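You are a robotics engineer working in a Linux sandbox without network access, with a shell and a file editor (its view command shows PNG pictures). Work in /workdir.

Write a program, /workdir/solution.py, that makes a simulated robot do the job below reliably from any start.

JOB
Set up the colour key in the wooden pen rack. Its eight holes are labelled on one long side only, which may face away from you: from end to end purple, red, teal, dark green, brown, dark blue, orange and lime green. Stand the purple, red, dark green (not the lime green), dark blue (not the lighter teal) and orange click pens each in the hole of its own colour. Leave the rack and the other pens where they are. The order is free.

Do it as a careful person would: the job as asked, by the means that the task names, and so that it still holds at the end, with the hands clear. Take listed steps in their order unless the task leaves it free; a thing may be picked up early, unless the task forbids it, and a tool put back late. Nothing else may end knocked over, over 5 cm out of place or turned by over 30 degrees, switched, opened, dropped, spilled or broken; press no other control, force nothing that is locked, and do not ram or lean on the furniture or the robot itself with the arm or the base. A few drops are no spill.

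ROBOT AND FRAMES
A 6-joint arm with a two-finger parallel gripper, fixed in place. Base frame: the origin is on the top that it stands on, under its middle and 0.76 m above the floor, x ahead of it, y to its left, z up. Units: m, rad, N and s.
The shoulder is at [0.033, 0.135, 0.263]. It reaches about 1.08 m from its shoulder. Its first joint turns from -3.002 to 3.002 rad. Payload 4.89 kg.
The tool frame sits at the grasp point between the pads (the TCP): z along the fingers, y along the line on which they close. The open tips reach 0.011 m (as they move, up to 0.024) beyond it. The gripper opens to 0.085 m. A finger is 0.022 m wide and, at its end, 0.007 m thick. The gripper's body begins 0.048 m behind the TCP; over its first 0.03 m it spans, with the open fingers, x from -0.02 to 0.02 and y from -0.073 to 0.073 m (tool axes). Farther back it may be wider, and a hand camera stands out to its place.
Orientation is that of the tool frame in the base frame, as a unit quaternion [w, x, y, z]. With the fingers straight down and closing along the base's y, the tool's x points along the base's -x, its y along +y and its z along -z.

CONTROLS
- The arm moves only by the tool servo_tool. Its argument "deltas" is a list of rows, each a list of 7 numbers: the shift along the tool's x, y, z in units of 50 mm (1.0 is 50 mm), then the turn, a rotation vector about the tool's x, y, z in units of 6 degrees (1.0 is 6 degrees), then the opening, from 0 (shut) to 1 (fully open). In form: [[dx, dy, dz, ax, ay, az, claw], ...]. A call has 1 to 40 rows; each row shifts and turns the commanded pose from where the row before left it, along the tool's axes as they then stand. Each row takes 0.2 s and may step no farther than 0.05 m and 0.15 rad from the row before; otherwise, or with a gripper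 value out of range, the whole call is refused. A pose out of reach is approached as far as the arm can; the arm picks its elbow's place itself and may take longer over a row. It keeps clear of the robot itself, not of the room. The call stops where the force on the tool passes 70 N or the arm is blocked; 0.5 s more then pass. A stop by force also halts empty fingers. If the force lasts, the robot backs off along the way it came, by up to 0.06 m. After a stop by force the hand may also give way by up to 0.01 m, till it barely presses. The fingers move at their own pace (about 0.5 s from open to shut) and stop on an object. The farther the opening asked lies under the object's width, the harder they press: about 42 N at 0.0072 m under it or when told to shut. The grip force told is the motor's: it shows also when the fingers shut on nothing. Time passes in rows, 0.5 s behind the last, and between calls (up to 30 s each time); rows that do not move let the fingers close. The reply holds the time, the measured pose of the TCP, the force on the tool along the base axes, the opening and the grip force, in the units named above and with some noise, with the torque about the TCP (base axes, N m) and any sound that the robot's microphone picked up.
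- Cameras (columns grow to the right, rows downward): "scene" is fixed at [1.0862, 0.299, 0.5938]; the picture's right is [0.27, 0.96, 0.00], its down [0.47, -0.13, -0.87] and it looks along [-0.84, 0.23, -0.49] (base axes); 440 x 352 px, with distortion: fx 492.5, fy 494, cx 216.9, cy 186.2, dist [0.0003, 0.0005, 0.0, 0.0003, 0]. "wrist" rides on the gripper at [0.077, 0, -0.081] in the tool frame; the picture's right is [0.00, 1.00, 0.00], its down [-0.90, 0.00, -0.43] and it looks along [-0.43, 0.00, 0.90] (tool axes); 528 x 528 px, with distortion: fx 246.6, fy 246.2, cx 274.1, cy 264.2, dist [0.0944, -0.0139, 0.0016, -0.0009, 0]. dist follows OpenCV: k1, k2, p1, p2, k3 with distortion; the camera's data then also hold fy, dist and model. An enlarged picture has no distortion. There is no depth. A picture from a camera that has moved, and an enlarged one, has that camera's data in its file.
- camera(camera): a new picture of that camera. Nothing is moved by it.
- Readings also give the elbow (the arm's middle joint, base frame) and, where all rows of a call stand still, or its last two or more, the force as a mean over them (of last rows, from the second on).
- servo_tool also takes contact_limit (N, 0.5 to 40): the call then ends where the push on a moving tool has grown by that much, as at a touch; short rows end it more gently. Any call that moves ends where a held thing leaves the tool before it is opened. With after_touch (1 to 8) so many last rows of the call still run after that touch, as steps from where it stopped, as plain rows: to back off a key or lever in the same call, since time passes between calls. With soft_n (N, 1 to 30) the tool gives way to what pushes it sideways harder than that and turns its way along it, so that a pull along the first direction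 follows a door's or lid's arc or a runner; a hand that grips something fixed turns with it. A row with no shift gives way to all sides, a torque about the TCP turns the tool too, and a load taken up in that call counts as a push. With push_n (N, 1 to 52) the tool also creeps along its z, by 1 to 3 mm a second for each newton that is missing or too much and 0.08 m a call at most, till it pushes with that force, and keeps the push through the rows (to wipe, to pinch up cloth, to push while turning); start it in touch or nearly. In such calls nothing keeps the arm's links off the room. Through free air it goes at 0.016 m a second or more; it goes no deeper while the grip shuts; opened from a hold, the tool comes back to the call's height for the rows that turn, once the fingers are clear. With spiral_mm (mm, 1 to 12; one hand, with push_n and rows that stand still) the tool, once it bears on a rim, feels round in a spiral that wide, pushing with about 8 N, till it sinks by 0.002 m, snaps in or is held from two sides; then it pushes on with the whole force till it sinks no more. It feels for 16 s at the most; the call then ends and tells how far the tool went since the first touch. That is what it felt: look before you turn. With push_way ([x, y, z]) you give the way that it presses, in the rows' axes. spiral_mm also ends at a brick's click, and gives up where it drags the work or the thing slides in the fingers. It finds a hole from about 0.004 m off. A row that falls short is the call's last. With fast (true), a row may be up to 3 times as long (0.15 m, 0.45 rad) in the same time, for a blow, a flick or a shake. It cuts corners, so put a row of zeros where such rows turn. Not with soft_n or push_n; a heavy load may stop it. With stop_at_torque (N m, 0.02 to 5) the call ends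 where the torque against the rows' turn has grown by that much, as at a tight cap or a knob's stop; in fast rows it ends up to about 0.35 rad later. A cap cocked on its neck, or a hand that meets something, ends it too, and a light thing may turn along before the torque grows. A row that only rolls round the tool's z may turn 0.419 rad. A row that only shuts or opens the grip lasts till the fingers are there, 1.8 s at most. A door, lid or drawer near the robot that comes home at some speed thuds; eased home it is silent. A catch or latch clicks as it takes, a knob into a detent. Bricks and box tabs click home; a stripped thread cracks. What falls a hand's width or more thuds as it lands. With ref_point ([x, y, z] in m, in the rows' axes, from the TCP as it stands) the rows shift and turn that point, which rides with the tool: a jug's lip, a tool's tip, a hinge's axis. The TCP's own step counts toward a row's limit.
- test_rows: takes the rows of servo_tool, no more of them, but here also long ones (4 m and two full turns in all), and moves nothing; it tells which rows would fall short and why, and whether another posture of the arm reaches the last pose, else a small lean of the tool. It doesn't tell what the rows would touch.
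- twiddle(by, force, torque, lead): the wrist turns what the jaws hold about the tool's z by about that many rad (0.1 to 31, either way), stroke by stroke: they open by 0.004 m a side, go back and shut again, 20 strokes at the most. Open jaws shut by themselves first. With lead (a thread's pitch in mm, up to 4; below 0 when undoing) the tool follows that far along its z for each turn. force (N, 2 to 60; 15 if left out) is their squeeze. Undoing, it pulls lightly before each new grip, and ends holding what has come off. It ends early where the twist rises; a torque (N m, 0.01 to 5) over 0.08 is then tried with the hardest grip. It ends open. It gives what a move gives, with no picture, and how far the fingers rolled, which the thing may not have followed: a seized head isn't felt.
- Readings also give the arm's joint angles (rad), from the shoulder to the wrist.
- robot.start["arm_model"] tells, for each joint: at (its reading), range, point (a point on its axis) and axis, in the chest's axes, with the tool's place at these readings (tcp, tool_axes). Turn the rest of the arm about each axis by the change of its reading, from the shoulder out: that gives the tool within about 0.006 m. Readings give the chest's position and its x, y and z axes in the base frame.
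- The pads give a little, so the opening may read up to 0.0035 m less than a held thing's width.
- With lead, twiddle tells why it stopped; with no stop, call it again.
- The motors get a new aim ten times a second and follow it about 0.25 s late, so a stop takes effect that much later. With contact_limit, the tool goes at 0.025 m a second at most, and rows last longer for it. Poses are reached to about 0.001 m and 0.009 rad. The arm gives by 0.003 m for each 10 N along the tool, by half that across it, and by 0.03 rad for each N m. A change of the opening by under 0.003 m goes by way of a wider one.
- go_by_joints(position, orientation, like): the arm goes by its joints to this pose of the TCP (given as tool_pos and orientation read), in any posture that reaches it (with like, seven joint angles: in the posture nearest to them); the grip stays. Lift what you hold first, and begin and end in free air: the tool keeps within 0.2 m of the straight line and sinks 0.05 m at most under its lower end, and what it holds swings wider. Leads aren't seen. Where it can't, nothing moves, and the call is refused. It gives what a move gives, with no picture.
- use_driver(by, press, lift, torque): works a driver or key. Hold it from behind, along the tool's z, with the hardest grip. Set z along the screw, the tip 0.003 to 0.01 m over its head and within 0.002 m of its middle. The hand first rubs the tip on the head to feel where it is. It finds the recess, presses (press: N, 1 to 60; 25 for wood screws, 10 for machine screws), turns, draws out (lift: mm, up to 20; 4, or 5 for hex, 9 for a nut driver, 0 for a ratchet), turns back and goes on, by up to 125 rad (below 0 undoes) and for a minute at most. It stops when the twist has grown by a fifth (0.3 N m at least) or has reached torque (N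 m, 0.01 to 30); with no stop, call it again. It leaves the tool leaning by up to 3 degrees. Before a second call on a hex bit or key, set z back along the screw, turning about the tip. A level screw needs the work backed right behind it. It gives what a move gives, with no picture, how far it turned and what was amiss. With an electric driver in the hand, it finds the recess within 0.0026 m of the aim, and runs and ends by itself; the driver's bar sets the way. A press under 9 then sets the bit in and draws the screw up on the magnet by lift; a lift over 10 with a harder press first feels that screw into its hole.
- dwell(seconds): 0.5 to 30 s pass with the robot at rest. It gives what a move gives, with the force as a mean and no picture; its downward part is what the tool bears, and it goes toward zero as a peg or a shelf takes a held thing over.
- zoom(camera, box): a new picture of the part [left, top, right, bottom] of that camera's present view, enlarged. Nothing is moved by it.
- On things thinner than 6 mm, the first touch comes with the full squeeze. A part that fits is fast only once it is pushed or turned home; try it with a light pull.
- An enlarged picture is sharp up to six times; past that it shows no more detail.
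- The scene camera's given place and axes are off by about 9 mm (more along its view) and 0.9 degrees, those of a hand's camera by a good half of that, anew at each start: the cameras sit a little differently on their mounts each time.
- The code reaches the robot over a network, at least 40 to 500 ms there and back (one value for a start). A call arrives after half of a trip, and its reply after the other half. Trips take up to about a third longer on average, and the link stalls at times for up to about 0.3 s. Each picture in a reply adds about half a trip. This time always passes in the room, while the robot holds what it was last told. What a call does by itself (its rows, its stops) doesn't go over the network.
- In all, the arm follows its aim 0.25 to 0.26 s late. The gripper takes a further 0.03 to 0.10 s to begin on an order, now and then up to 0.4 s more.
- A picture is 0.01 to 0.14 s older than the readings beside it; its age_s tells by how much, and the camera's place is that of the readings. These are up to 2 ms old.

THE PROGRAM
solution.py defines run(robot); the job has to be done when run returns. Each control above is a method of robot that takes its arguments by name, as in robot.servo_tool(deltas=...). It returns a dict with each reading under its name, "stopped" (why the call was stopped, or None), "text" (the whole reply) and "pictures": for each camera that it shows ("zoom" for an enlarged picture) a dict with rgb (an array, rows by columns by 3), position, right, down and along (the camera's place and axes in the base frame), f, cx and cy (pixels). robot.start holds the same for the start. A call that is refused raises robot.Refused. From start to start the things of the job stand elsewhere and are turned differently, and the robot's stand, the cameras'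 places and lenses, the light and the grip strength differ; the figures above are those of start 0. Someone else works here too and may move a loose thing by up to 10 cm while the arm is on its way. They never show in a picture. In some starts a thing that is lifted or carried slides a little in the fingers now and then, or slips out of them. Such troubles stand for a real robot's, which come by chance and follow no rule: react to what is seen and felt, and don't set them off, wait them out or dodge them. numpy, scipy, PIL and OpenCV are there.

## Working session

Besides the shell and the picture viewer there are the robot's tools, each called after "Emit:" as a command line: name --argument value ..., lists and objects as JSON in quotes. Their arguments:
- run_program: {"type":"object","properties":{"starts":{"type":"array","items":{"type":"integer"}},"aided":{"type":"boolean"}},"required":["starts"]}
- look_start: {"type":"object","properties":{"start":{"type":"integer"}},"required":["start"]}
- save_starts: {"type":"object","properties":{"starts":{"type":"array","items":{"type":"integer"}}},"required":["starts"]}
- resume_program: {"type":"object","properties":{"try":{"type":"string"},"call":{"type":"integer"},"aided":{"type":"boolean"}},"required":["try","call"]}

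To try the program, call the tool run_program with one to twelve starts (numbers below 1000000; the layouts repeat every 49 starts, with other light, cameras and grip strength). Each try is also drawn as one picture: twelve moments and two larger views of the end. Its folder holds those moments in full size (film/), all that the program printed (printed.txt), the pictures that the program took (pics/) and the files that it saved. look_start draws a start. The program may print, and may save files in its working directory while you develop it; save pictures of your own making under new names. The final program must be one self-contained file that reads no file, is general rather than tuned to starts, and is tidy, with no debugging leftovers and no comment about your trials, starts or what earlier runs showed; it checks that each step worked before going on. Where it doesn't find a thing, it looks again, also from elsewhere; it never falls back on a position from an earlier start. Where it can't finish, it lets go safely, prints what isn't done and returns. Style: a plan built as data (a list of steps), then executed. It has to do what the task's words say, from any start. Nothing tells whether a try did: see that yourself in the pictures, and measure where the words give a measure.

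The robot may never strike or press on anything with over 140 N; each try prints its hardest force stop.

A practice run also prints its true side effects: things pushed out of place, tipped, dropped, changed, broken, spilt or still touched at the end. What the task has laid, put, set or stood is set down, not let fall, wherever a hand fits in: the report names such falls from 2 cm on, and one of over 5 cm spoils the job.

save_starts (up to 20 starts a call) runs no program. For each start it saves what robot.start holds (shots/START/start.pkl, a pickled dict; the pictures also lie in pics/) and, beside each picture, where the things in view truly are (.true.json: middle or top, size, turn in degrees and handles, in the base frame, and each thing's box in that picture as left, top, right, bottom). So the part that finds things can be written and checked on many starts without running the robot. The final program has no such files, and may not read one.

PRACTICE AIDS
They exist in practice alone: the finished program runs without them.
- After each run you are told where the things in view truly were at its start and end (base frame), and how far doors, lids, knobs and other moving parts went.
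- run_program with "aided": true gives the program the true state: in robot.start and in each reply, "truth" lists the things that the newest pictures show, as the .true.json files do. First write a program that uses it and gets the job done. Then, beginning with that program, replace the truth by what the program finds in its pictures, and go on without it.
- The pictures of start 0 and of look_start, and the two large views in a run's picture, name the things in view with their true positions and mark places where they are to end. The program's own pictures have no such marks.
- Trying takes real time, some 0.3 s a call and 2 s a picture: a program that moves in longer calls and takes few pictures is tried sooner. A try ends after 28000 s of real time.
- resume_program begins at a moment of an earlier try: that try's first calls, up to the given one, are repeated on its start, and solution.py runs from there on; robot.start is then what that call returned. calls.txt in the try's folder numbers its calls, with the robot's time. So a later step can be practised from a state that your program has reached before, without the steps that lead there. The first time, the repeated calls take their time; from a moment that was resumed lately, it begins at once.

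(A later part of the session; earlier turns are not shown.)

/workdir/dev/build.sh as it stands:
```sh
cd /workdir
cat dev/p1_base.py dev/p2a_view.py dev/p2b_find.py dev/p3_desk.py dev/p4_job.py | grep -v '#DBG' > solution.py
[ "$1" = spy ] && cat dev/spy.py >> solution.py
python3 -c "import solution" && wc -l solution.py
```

Emit:
resume_program --try "019_start33" --call 195 --aided true

```text
start 33: the program ran to its end; ended at 994 s after 240 calls; force stops 0; side effects: none; picture: runs/030_start33/film.png
truly, at the start (base frame, m): orange click pen middle [0.381, 0.546, 0.005], turned -46.0 degrees; orange rack hole top [0.162, 0.575, 0.01], turned 90.0 degrees; blue click pen middle [0.252, 0.565, 0.005], turned -82.0 degrees; blue rack hole top [0.162, 0.549, 0.01], turned 90.0 degrees; green click pen middle [0.192, 0.715, 0.005], turned -41.0 degrees; green rack hole top [0.162, 0.497, 0.01], turned 90.0 degrees; red click pen middle [0.299, 0.562, 0.005], turned -95.0 degrees; red rack hole top [0.163, 0.445, 0.01], turned 90.0 degrees; purple click pen middle [0.398, 0.419, 0.005], turned -123.0 degrees; purple rack hole top [0.163, 0.419, 0.01], turned 90.0 degrees; pen rack middle [0.162, 0.51, 0.029], turned 90.0 degrees; pen tin lid middle [0.001, 0.54, 0.026], turned to -0.0 degrees (shut 0.0, open 115.0); ruler middle [0.088, 0.55, 0.002], turned 89.0 degrees; pen tin middle [0.0, 0.54, 0.012], turned 90.0 degrees; blue pen clip middle [0.246, 0.609, 0.012], turned to -0.0 degrees (shut 0.0, open 9.0); dial middle [-0.06, 0.31, 0.048], turned to 0.0 degrees (shut 0.0, open 355.0)
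truly, at the end (base frame, m): orange click pen middle [0.167, 0.577, 0.077], turned -160.0 degrees; orange rack hole top [0.162, 0.575, 0.01], turned 90.0 degrees; blue click pen middle [0.16, 0.552, 0.08], turned -63.0 degrees; blue rack hole top [0.163, 0.549, 0.01], turned 90.0 degrees; green click pen middle [0.165, 0.494, 0.08], turned 122.0 degrees; green rack hole top [0.163, 0.497, 0.01], turned 90.0 degrees; red click pen middle [0.165, 0.443, 0.077], turned 180.0 degrees; red rack hole top [0.163, 0.445, 0.01], turned 90.0 degrees; purple click pen middle [0.165, 0.416, 0.077], turned 102.0 degrees; purple rack hole top [0.163, 0.419, 0.01], turned 90.0 degrees; orange pen button middle [0.174, 0.58, 0.14], slid to -0.0 (shut 0.0, open 0.008); orange pen clip middle [0.179, 0.579, 0.12], turned to -0.0 degrees (shut 0.0, open 9.0); blue pen button middle [0.158, 0.557, 0.14], slid to 0.0035 (shut 0.0, open 0.008); blue pen clip middle [0.165, 0.553, 0.125], turned to -0.0 degrees (shut 0.0, open 9.0); lime green pen clip middle [0.174, 0.73, 0.011], turned to -0.0 degrees (shut 0.0, open 9.0); lime green pen button middle [0.179, 0.711, 0.005], slid to -0.0 (shut 0.0, open 0.008)
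truly, parts that move: pen tin lid turns from 0 (shut) to 115 (open) degrees: -0 at the start, -0 to -0 on the way, -0 at the end; blue pen clip turns from 0 (shut) to 9 (open) degrees: -0 at the start, -0 to -0 on the way, -0 at the end; dial turns from 0 (shut) to 355 (open) degrees: 0 at the start, 0 to 0 on the way, 0 at the end; orange pen clip turns from 0 (shut) to 9 (open) degrees: -0 at the start, -0 to -0 on the way, -0 at the end; lime green pen clip turns from 0 (shut) to 9 (open) degrees: -0 at the start, -0 to -0 on the way, -0 at the end; lime green pen button slides from 0 (shut) to 8 (open) mm: -0 at the start, -0 to -0 on the way, -0 at the end; green pen clip turns from 0 (shut) to 9 (open) degrees: -0 at the start, -0 to -0 on the way, -0 at the end; tabbed bible pages turns from 0 (shut) to 180 (open) degrees: -0 at the start, -0 to -0 on the way, -0 at the end
-1 True -1 [0.17, 0.771, 0.005] 95.0 30
0 True 0 [0.173, 0.771, 0.005] 95.0 0
2 True 2 [0.179, 0.772, 0.005] 95.0 60
-3 True -3 [0.166, 0.772, 0.005] 95.0 90
roll_back(): the lime green pen has rolled over
0 False -1 [0.17, 0.772, 0.005] 95.0 30
0 True 0 [0.172, 0.772, 0.005] 95.0 0
3 True 3 [0.182, 0.774, 0.005] 95.0 90
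roll_back(): the lime green pen has rolled over
1 False 2 [0.181, 0.774, 0.005] 95.0 60
1 True 1 [0.179, 0.775, 0.005] 95.0 30
-2 True -2 [0.171, 0.774, 0.005] 95.0 60
-1 True -1 [0.174, 0.775, 0.005] 95.0 30
```

```bash
cd /workdir && bash dev/build.sh && awk 'length>120' solution.py | wc -l && (python -m pyflakes solution.py 2>&1 | head -5); diff dev/final_v1.py.txt solution.py | grep -c '^>' ; cp solution.py dev/final_v2.py.txt
```

```text
1294 solution.py
0
python3.13: No module named pyflakes
61
```

Emit:
run_program --starts '[82,63,98,57,53,131]'

```text
start 82: the program ran to its end; ended at 503 s after 226 calls; force stops 0; side effects: none; picture: runs/031_start82/film.png
truly, at the start (base frame, m): orange click pen middle [0.381, 0.546, 0.005], turned -46.0 degrees; orange rack hole top [0.162, 0.575, 0.01], turned 90.0 degrees; blue click pen middle [0.252, 0.565, 0.005], turned -82.0 degrees; blue rack hole top [0.162, 0.549, 0.01], turned 90.0 degrees; green click pen middle [0.192, 0.715, 0.005], turned -41.0 degrees; green rack hole top [0.162, 0.497, 0.01], turned 90.0 degrees; red click pen middle [0.299, 0.562, 0.005], turned -95.0 degrees; red rack hole top [0.163, 0.445, 0.01], turned 90.0 degrees; purple click pen middle [0.398, 0.419, 0.005], turned -123.0 degrees; purple rack hole top [0.163, 0.419, 0.01], turned 90.0 degrees; lime green pen button middle [0.171, 0.708, 0.023], slid to -0.0 (shut 0.0, open 0.008); lime green pen clip middle [0.167, 0.728, 0.027], turned to -0.0 degrees (shut 0.0, open 9.0); pen rack middle [0.162, 0.51, 0.029], turned 90.0 degrees; green pen clip middle [0.158, 0.745, 0.012], turned to -0.0 degrees (shut 0.0, open 9.0); ruler middle [0.088, 0.55, 0.002], turned 89.0 degrees; pen tin lid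 middle [0.001, 0.54, 0.026], turned to -0.0 degrees (shut 0.0, open 115.0)
truly, at the end (base frame, m): orange click pen middle [0.16, 0.572, 0.077], turned 55.0 degrees; orange rack hole top [0.163, 0.575, 0.01], turned 90.0 degrees; blue click pen middle [0.165, 0.546, 0.08], turned 103.0 degrees; blue rack hole top [0.163, 0.549, 0.01], turned 90.0 degrees; green click pen middle [0.164, 0.494, 0.08], turned 92.0 degrees; green rack hole top [0.163, 0.497, 0.01], turned 90.0 degrees; red click pen middle [0.159, 0.442, 0.077], turned 35.0 degrees; red rack hole top [0.163, 0.445, 0.01], turned 90.0 degrees; purple click pen middle [0.165, 0.416, 0.077], turned 126.0 degrees; purple rack hole top [0.163, 0.419, 0.01], turned 90.0 degrees; green pen clip middle [0.172, 0.492, 0.124], turned to -0.0 degrees (shut 0.0, open 9.0); blue pen clip middle [0.172, 0.54, 0.124], turned to -0.0 degrees (shut 0.0, open 9.0); green pen button middle [0.165, 0.491, 0.14], slid to 0.0035 (shut 0.0, open 0.008); blue pen button middle [0.166, 0.542, 0.14], slid to 0.0035 (shut 0.0, open 0.008); orange pen clip middle [0.165, 0.568, 0.122], turned to -0.0 degrees (shut 0.0, open 9.0); orange pen button middle [0.156, 0.567, 0.141], slid to -0.0 (shut 0.0, open 0.008)
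truly, parts that move: lime green pen button slides from 0 (shut) to 8 (open) mm: -0 at the start, -0 to -0 on the way, -0 at the end; lime green pen clip turns from 0 (shut) to 9 (open) degrees: -0 at the start, -0 to -0 on the way, -0 at the end; green pen clip turns from 0 (shut) to 9 (open) degrees: -0 at the start, -0 to -0 on the way, -0 at the end; pen tin lid turns from 0 (shut) to 115 (open) degrees: -0 at the start, -0 to -0 on the way, -0 at the end; orange pen clip turns from 0 (shut) to 9 (open) degrees: -0 at the start, -0 to -0 on the way, -0 at the end; purple pen clip turns from 0 (shut) to 9 (open) degrees: -0 at the start, -0 to -0 on the way, -0 at the end; orange pen button slides from 0 (shut) to 8 (open) mm: -0 at the start, -0 to -0 on the way, -0 at the end; red pen clip turns from 0 (shut) to 9 (open) degrees: -0 at the start, -0 to -0 on the way, -0 at the end
All five pens stand in their holes.

start 63: the program ran to its end; ended at 470 s after 223 calls; force stops 0; side effects: none; picture: runs/031_start63/film.png
truly, at the start (base frame, m): orange click pen middle [0.174, 0.698, 0.005], turned 174.0 degrees; orange rack hole top [0.162, 0.575, 0.01], turned 90.0 degrees; blue click pen middle [0.272, 0.543, 0.005], turned 38.0 degrees; blue rack hole top [0.162, 0.549, 0.01], turned 90.0 degrees; green click pen middle [0.309, 0.78, 0.005], turned -95.0 degrees; green rack hole top [0.162, 0.497, 0.01], turned 90.0 degrees; red click pen middle [0.275, 0.422, 0.005], turned 43.0 degrees; red rack hole top [0.163, 0.445, 0.01], turned 90.0 degrees; purple click pen middle [0.428, 0.518, 0.005], turned -6.0 degrees; purple rack hole top [0.163, 0.419, 0.01], turned 90.0 degrees; purple pen clip middle [0.384, 0.522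, 0.012], turned to -0.0 degrees (shut 0.0, open 9.0); purple pen button middle [0.365, 0.524, 0.005], slid to -0.0 (shut 0.0, open 0.008); red pen clip middle [0.243, 0.392, 0.012], turned to -0.0 degrees (shut 0.0, open 9.0); coaster middle [0.32, 0.29, 0.003], turned 90.0 degrees; blue pen clip middle [0.237, 0.515, 0.012], turned to -0.0 degrees (shut 0.0, open 9.0); red pen button middle [0.228, 0.378, 0.005], slid to -0.0 (shut 0.0, open 0.008)
truly, at the end (base frame, m): orange click pen middle [0.165, 0.574, 0.077], turned -1.0 degrees; orange rack hole top [0.163, 0.575, 0.01], turned 90.0 degrees; blue click pen middle [0.166, 0.546, 0.079], turned 129.0 degrees; blue rack hole top [0.163, 0.549, 0.01], turned 90.0 degrees; green click pen middle [0.165, 0.5, 0.08], turned -113.0 degrees; green rack hole top [0.163, 0.497, 0.01], turned 90.0 degrees; red click pen middle [0.165, 0.445, 0.077], turned 175.0 degrees; red rack hole top [0.163, 0.445, 0.01], turned 90.0 degrees; purple click pen middle [0.164, 0.419, 0.077], turned 116.0 degrees; purple rack hole top [0.163, 0.419, 0.01], turned 90.0 degrees; green pen button middle [0.166, 0.503, 0.14], slid to 0.0035 (shut 0.0, open 0.008); blue pen button middle [0.17, 0.541, 0.14], slid to 0.0035 (shut 0.0, open 0.008); green pen clip middle [0.173, 0.502, 0.124], turned to -0.0 degrees (shut 0.0, open 9.0); blue pen clip middle [0.175, 0.538, 0.123], turned to -0.0 degrees (shut 0.0, open 9.0); orange pen button middle [0.165, 0.574, 0.141], slid to -0.0 (shut 0.0, open 0.008); red pen button middle [0.165, 0.445, 0.141], slid to -0.0 (shut 0.0, open 0.008)
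truly, parts that move: purple pen clip turns from 0 (shut) to 9 (open) degrees: -0 at the start, -0 to -0 on the way, -0 at the end; purple pen button slides from 0 (shut) to 8 (open) mm: -0 at the start, -0 to -0 on the way, -0 at the end; red pen clip turns from 0 (shut) to 9 (open) degrees: -0 at the start, -0 to -0 on the way, -0 at the end; blue pen clip turns from 0 (shut) to 9 (open) degrees: -0 at the start, -0 to -0 on the way, -0 at the end; red pen button slides from 0 (shut) to 8 (open) mm: -0 at the start, -0 to -0 on the way, -0 at the end; blue pen button slides from 0 (shut) to 8 (open) mm: 3.5 at the start, 3.5 to 3.5 on the way, 3.5 at the end; orange pen clip turns from 0 (shut) to 9 (open) degrees: -0 at the start, -0 to -0 on the way, -0 at the end; orange pen button slides from 0 (shut) to 8 (open) mm: -0 at the start, -0 to -0 on the way, -0 at the end
All five pens stand in their holes.

start 98: the program ran to its end; ended at 507 s after 205 calls; force stops 0; side effects: none; picture: runs/031_start98/film.png
truly, at the start (base frame, m): orange click pen middle [0.36, 0.804, 0.005], turned -48.0 degrees; orange rack hole top [0.162, 0.575, 0.01], turned 90.0 degrees; blue click pen middle [0.194, 0.686, 0.005], turned 175.0 degrees; blue rack hole top [0.162, 0.549, 0.01], turned 90.0 degrees; green click pen middle [0.219, 0.727, 0.005], turned 180.0 degrees; green rack hole top [0.162, 0.497, 0.01], turned 90.0 degrees; red click pen middle [0.291, 0.579, 0.005], turned -26.0 degrees; red rack hole top [0.163, 0.445, 0.01], turned 90.0 degrees; purple click pen middle [0.409, 0.412, 0.005], turned -170.0 degrees; purple rack hole top [0.163, 0.419, 0.01], turned 90.0 degrees; dial middle [-0.06, 0.31, 0.048], turned to 0.0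 degrees (shut 0.0, open 355.0); kitchen timer middle [-0.06, 0.31, 0.017], turned 100.0 degrees; pen tin lid middle [0.001, 0.54, 0.026], turned to -0.0 degrees (shut 0.0, open 115.0); pen tin middle [0.0, 0.54, 0.012], turned 90.0 degrees; ruler middle [0.088, 0.55, 0.002], turned 89.0 degrees; pen rack middle [0.162, 0.51, 0.029], turned 90.0 degrees
truly, at the end (base frame, m): orange click pen middle [0.165, 0.578, 0.077], turned -123.0 degrees; orange rack hole top [0.162, 0.575, 0.01], turned 90.0 degrees; blue click pen middle [0.165, 0.55, 0.08], turned -167.0 degrees; blue rack hole top [0.162, 0.549, 0.01], turned 90.0 degrees; green click pen middle [0.166, 0.498, 0.08], turned -174.0 degrees; green rack hole top [0.163, 0.497, 0.01], turned 90.0 degrees; red click pen middle [0.159, 0.443, 0.077], turned 25.0 degrees; red rack hole top [0.163, 0.445, 0.01], turned 90.0 degrees; purple click pen middle [0.164, 0.419, 0.077], turned 40.0 degrees; purple rack hole top [0.163, 0.419, 0.01], turned 90.0 degrees; green pen button middle [0.17, 0.498, 0.14], slid to 0.0035 (shut 0.0, open 0.008); green pen clip middle [0.176, 0.498, 0.124], turned to -0.0 degrees (shut 0.0, open 9.0); blue pen button middle [0.169, 0.551, 0.14], slid to 0.0035 (shut 0.0, open 0.008); blue pen clip middle [0.174, 0.546, 0.124], turned to -0.0 degrees (shut 0.0, open 9.0); orange pen button middle [0.168, 0.582, 0.141], slid to -0.0 (shut 0.0, open 0.008); orange pen clip middle [0.174, 0.582, 0.121], turned to -0.0 degrees (shut 0.0, open 9.0)
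truly, parts that move: dial turns from 0 (shut) to 355 (open) degrees: 0 at the start, 0 to 0 on the way, 0 at the end; pen tin lid turns from 0 (shut) to 115 (open) degrees: -0 at the start, -0 to -0 on the way, -0 at the end; purple pen clip turns from 0 (shut) to 9 (open) degrees: -0 at the start, -0 to -0 on the way, -0 at the end; blue pen clip turns from 0 (shut) to 9 (open) degrees: -0 at the start, -0 to -0 on the way, -0 at the end; green pen clip turns from 0 (shut) to 9 (open) degrees: -0 at the start, -0 to -0 on the way, -0 at the end; lime green pen button slides from 0 (shut) to 8 (open) mm: -0 at the start, -0 to -0 on the way, -0 at the end; purple pen button slides from 0 (shut) to 8 (open) mm: -0 at the start, -0 to -0 on the way, -0 at the end; red pen clip turns from 0 (shut) to 9 (open) degrees: -0 at the start, -0 to -0 on the way, -0 at the end
All five pens stand in their holes.

start 57: the program ran to its end; ended at 358 s after 175 calls; force stops 0; side effects: none; picture: runs/031_start57/film.png
truly, at the start (base frame, m): orange click pen middle [0.256, 0.669, 0.005], turned 155.0 degrees; orange rack hole top [0.162, 0.575, 0.01], turned 90.0 degrees; blue click pen middle [0.421, 0.74, 0.005], turned 36.0 degrees; blue rack hole top [0.162, 0.549, 0.01], turned 90.0 degrees; green click pen middle [0.214, 0.742, 0.005], turned 179.0 degrees; green rack hole top [0.162, 0.497, 0.01], turned 90.0 degrees; red click pen middle [0.372, 0.577, 0.005], turned -12.0 degrees; red rack hole top [0.163, 0.445, 0.01], turned 90.0 degrees; purple click pen middle [0.435, 0.398, 0.005], turned -77.0 degrees; purple rack hole top [0.163, 0.419, 0.01], turned 90.0 degrees; lime green pen button middle [0.112, 0.704, 0.005], slid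 to -0.0 (shut 0.0, open 0.008); lime green pen clip middle [0.118, 0.723, 0.011], turned to -0.0 degrees (shut 0.0, open 9.0); ruler middle [0.088, 0.55, 0.002], turned 89.0 degrees; pen rack middle [0.162, 0.51, 0.029], turned 90.0 degrees; pen tin lid middle [0.001, 0.54, 0.026], turned to -0.0 degrees (shut 0.0, open 115.0); lime green click pen middle [0.118, 0.768, 0.005], turned 85.0 degrees
truly, at the end (base frame, m): orange click pen middle [0.164, 0.575, 0.077], turned 164.0 degrees; orange rack hole top [0.162, 0.575, 0.01], turned 90.0 degrees; blue click pen middle [0.163, 0.552, 0.08], turned -88.0 degrees; blue rack hole top [0.163, 0.549, 0.01], turned 90.0 degrees; green click pen middle [0.165, 0.495, 0.08], turned 131.0 degrees; green rack hole top [0.163, 0.497, 0.01], turned 90.0 degrees; red click pen middle [0.164, 0.445, 0.077], turned -7.0 degrees; red rack hole top [0.163, 0.445, 0.01], turned 90.0 degrees; purple click pen middle [0.164, 0.418, 0.077], turned 110.0 degrees; purple rack hole top [0.163, 0.419, 0.01], turned 90.0 degrees; green pen clip middle [0.173, 0.494, 0.124], turned to -0.0 degrees (shut 0.0, open 9.0); green pen button middle [0.166, 0.494, 0.14], slid to 0.0035 (shut 0.0, open 0.008); blue pen clip middle [0.168, 0.55, 0.125], turned to -0.0 degrees (shut 0.0, open 9.0); blue pen button middle [0.163, 0.556, 0.14], slid to 0.0035 (shut 0.0, open 0.008); orange pen clip middle [0.171, 0.575, 0.122], turned to -0.0 degrees (shut 0.0, open 9.0); red pen clip middle [0.172, 0.445, 0.122], turned to -0.0 degrees (shut 0.0, open 9.0)
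truly, parts that move: lime green pen button slides from 0 (shut) to 8 (open) mm: -0 at the start, -0 to -0 on the way, -0 at the end; lime green pen clip turns from 0 (shut) to 9 (open) degrees: -0 at the start, -0 to -0 on the way, -0 at the end; pen tin lid turns from 0 (shut) to 115 (open) degrees: -0 at the start, -0 to -0 on the way, -0 at the end; red pen clip turns from 0 (shut) to 9 (open) degrees: -0 at the start, -0 to -0 on the way, -0 at the end; red pen button slides from 0 (shut) to 8 (open) mm: -0 at the start, -0 to -0 on the way, -0 at the end; purple pen clip turns from 0 (shut) to 9 (open) degrees: -0 at the start, -0 to -0 on the way, -0 at the end; purple pen button slides from 0 (shut) to 8 (open) mm: -0 at the start, -0 to -0 on the way, -0 at the end; orange pen clip turns from 0 (shut) to 9 (open) degrees: -0 at the start, -0 to -0 on the way, -0 at the end
All five pens stand in their holes.

start 53: the program ran to its end; ended at 342 s after 166 calls; force stops 0; side effects: none; picture: runs/031_start53/film.png
truly, at the start (base frame, m): orange click pen middle [0.3, 0.619, 0.005], turned 146.0 degrees; orange rack hole top [0.162, 0.575, 0.01], turned 90.0 degrees; blue click pen middle [0.281, 0.415, 0.005], turned -6.0 degrees; blue rack hole top [0.162, 0.549, 0.01], turned 90.0 degrees; green click pen middle [0.268, 0.746, 0.005], turned -89.0 degrees; green rack hole top [0.162, 0.497, 0.01], turned 90.0 degrees; red click pen middle [0.43, 0.443, 0.005], turned 154.0 degrees; red rack hole top [0.163, 0.445, 0.01], turned 90.0 degrees; purple click pen middle [0.153, 0.364, 0.005], turned -178.0 degrees; purple rack hole top [0.163, 0.419, 0.01], turned 90.0 degrees; pen tin lid middle [0.001, 0.54, 0.026],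 turned to -0.0 degrees (shut 0.0, open 115.0); pen tin middle [0.0, 0.54, 0.012], turned 90.0 degrees; ruler middle [0.088, 0.55, 0.002], turned 89.0 degrees; pen rack middle [0.162, 0.51, 0.029], turned 90.0 degrees; reading plan sheet middle [-0.06, 0.75, 0.0], its own corners [[0.038, 0.667, 0.0], [0.051, 0.815, 0.001], [-0.158, 0.833, 0.0], [-0.171, 0.685, 0.0]], 100% lying open; dial middle [-0.06, 0.31, 0.048], turned to 0.0 degrees (shut 0.0, open 355.0)
truly, at the end (base frame, m): orange click pen middle [0.159, 0.573, 0.077], turned 8.0 degrees; orange rack hole top [0.163, 0.575, 0.01], turned 90.0 degrees; blue click pen middle [0.165, 0.546, 0.08], turned 117.0 degrees; blue rack hole top [0.163, 0.549, 0.01], turned 90.0 degrees; green click pen middle [0.165, 0.494, 0.08], turned 139.0 degrees; green rack hole top [0.163, 0.497, 0.01], turned 90.0 degrees; red click pen middle [0.159, 0.448, 0.077], turned -35.0 degrees; red rack hole top [0.163, 0.445, 0.01], turned 90.0 degrees; purple click pen middle [0.165, 0.418, 0.077], turned 171.0 degrees; purple rack hole top [0.163, 0.419, 0.01], turned 90.0 degrees; green pen clip middle [0.175, 0.493, 0.124], turned to -0.0 degrees (shut 0.0, open 9.0); green pen button middle [0.168, 0.492, 0.14], slid to 0.0035 (shut 0.0, open 0.008); blue pen clip middle [0.172, 0.539, 0.124], turned to -0.0 degrees (shut 0.0, open 9.0); blue pen button middle [0.166, 0.543, 0.14], slid to 0.0035 (shut 0.0, open 0.008); red pen clip middle [0.163, 0.45, 0.122], turned to -0.0 degrees (shut 0.0, open 9.0); orange pen clip middle [0.161, 0.572, 0.122], turned to -0.0 degrees (shut 0.0, open 9.0)
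truly, parts that move: pen tin lid turns from 0 (shut) to 115 (open) degrees: -0 at the start, -0 to -0 on the way, -0 at the end; dial turns from 0 (shut) to 355 (open) degrees: 0 at the start, 0 to 0 on the way, 0 at the end; orange pen clip turns from 0 (shut) to 9 (open) degrees: -0 at the start, -0 to -0 on the way, -0 at the end; red pen clip turns from 0 (shut) to 9 (open) degrees: -0 at the start, -0 to -0 on the way, -0 at the end; blue pen clip turns from 0 (shut) to 9 (open) degrees: -0 at the start, -0 to -0 on the way, -0 at the end; red pen button slides from 0 (shut) to 8 (open) mm: -0 at the start, -0 to -0 on the way, -0 at the end; purple pen clip turns from 0 (shut) to 9 (open) degrees: -0 at the start, -0 to -0 on the way, -0 at the end; orange pen button slides from 0 (shut) to 8 (open) mm: -0 at the start, -0 to -0 on the way, -0 at the end
All five pens stand in their holes.

start 131: the program ran to its end; ended at 530 s after 219 calls; force stops 0; side effects: none; picture: runs/031_start131/film.png
truly, at the start (base frame, m): orange click pen middle [0.381, 0.546, 0.005], turned -46.0 degrees; orange rack hole top [0.162, 0.575, 0.01], turned 90.0 degrees; blue click pen middle [0.252, 0.565, 0.005], turned -82.0 degrees; blue rack hole top [0.162, 0.549, 0.01], turned 90.0 degrees; green click pen middle [0.192, 0.715, 0.005], turned -41.0 degrees; green rack hole top [0.162, 0.497, 0.01], turned 90.0 degrees; red click pen middle [0.299, 0.562, 0.005], turned -95.0 degrees; red rack hole top [0.163, 0.445, 0.01], turned 90.0 degrees; purple click pen middle [0.398, 0.419, 0.005], turned -123.0 degrees; purple rack hole top [0.163, 0.419, 0.01], turned 90.0 degrees; lime green pen button middle [0.171, 0.708, 0.023], slid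 to -0.0 (shut 0.0, open 0.008); lime green pen clip middle [0.167, 0.728, 0.027], turned to -0.0 degrees (shut 0.0, open 9.0); pen tin lid middle [0.001, 0.54, 0.026], turned to -0.0 degrees (shut 0.0, open 115.0); ruler middle [0.088, 0.55, 0.002], turned 89.0 degrees; green pen clip middle [0.158, 0.745, 0.012], turned to -0.0 degrees (shut 0.0, open 9.0); pen rack middle [0.162, 0.51, 0.029], turned 90.0 degrees
truly, at the end (base frame, m): orange click pen middle [0.165, 0.576, 0.077], turned 177.0 degrees; orange rack hole top [0.162, 0.575, 0.01], turned 90.0 degrees; blue click pen middle [0.165, 0.552, 0.08], turned -125.0 degrees; blue rack hole top [0.162, 0.549, 0.01], turned 90.0 degrees; green click pen middle [0.165, 0.494, 0.08], turned 133.0 degrees; green rack hole top [0.162, 0.497, 0.01], turned 90.0 degrees; red click pen middle [0.16, 0.448, 0.077], turned -50.0 degrees; red rack hole top [0.163, 0.445, 0.01], turned 90.0 degrees; purple click pen middle [0.16, 0.418, 0.077], turned -8.0 degrees; purple rack hole top [0.163, 0.419, 0.01], turned 90.0 degrees; green pen clip middle [0.175, 0.492, 0.124], turned to -0.0 degrees (shut 0.0, open 9.0); green pen button middle [0.168, 0.491, 0.14], slid to 0.0035 (shut 0.0, open 0.008); blue pen clip middle [0.174, 0.553, 0.124], turned to -0.0 degrees (shut 0.0, open 9.0); blue pen button middle [0.168, 0.556, 0.14], slid to 0.0035 (shut 0.0, open 0.008); orange pen clip middle [0.173, 0.575, 0.122], turned to -0.0 degrees (shut 0.0, open 9.0); orange pen button middle [0.166, 0.576, 0.141], slid to -0.0 (shut 0.0, open 0.008)
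truly, parts that move: lime green pen button slides from 0 (shut) to 8 (open) mm: -0 at the start, -0 to -0 on the way, -0 at the end; lime green pen clip turns from 0 (shut) to 9 (open) degrees: -0 at the start, -0 to -0 on the way, -0 at the end; pen tin lid turns from 0 (shut) to 115 (open) degrees: -0 at the start, -0 to -0 on the way, -0 at the end; green pen clip turns from 0 (shut) to 9 (open) degrees: -0 at the start, -0 to -0 on the way, -0 at the end; orange pen clip turns from 0 (shut) to 9 (open) degrees: -0 at the start, -0 to -0 on the way, -0 at the end; red pen clip turns from 0 (shut) to 9 (open) degrees: -0 at the start, -0 to -0 on the way, -0 at the end; purple pen clip turns from 0 (shut) to 9 (open) degrees: -0 at the start, -0 to -0 on the way, -0 at the end; blue pen clip turns from 0 (shut) to 9 (open) degrees: -0 at the start, -0 to -0 on the way, -0 at the end
All five pens stand in their holes.
```

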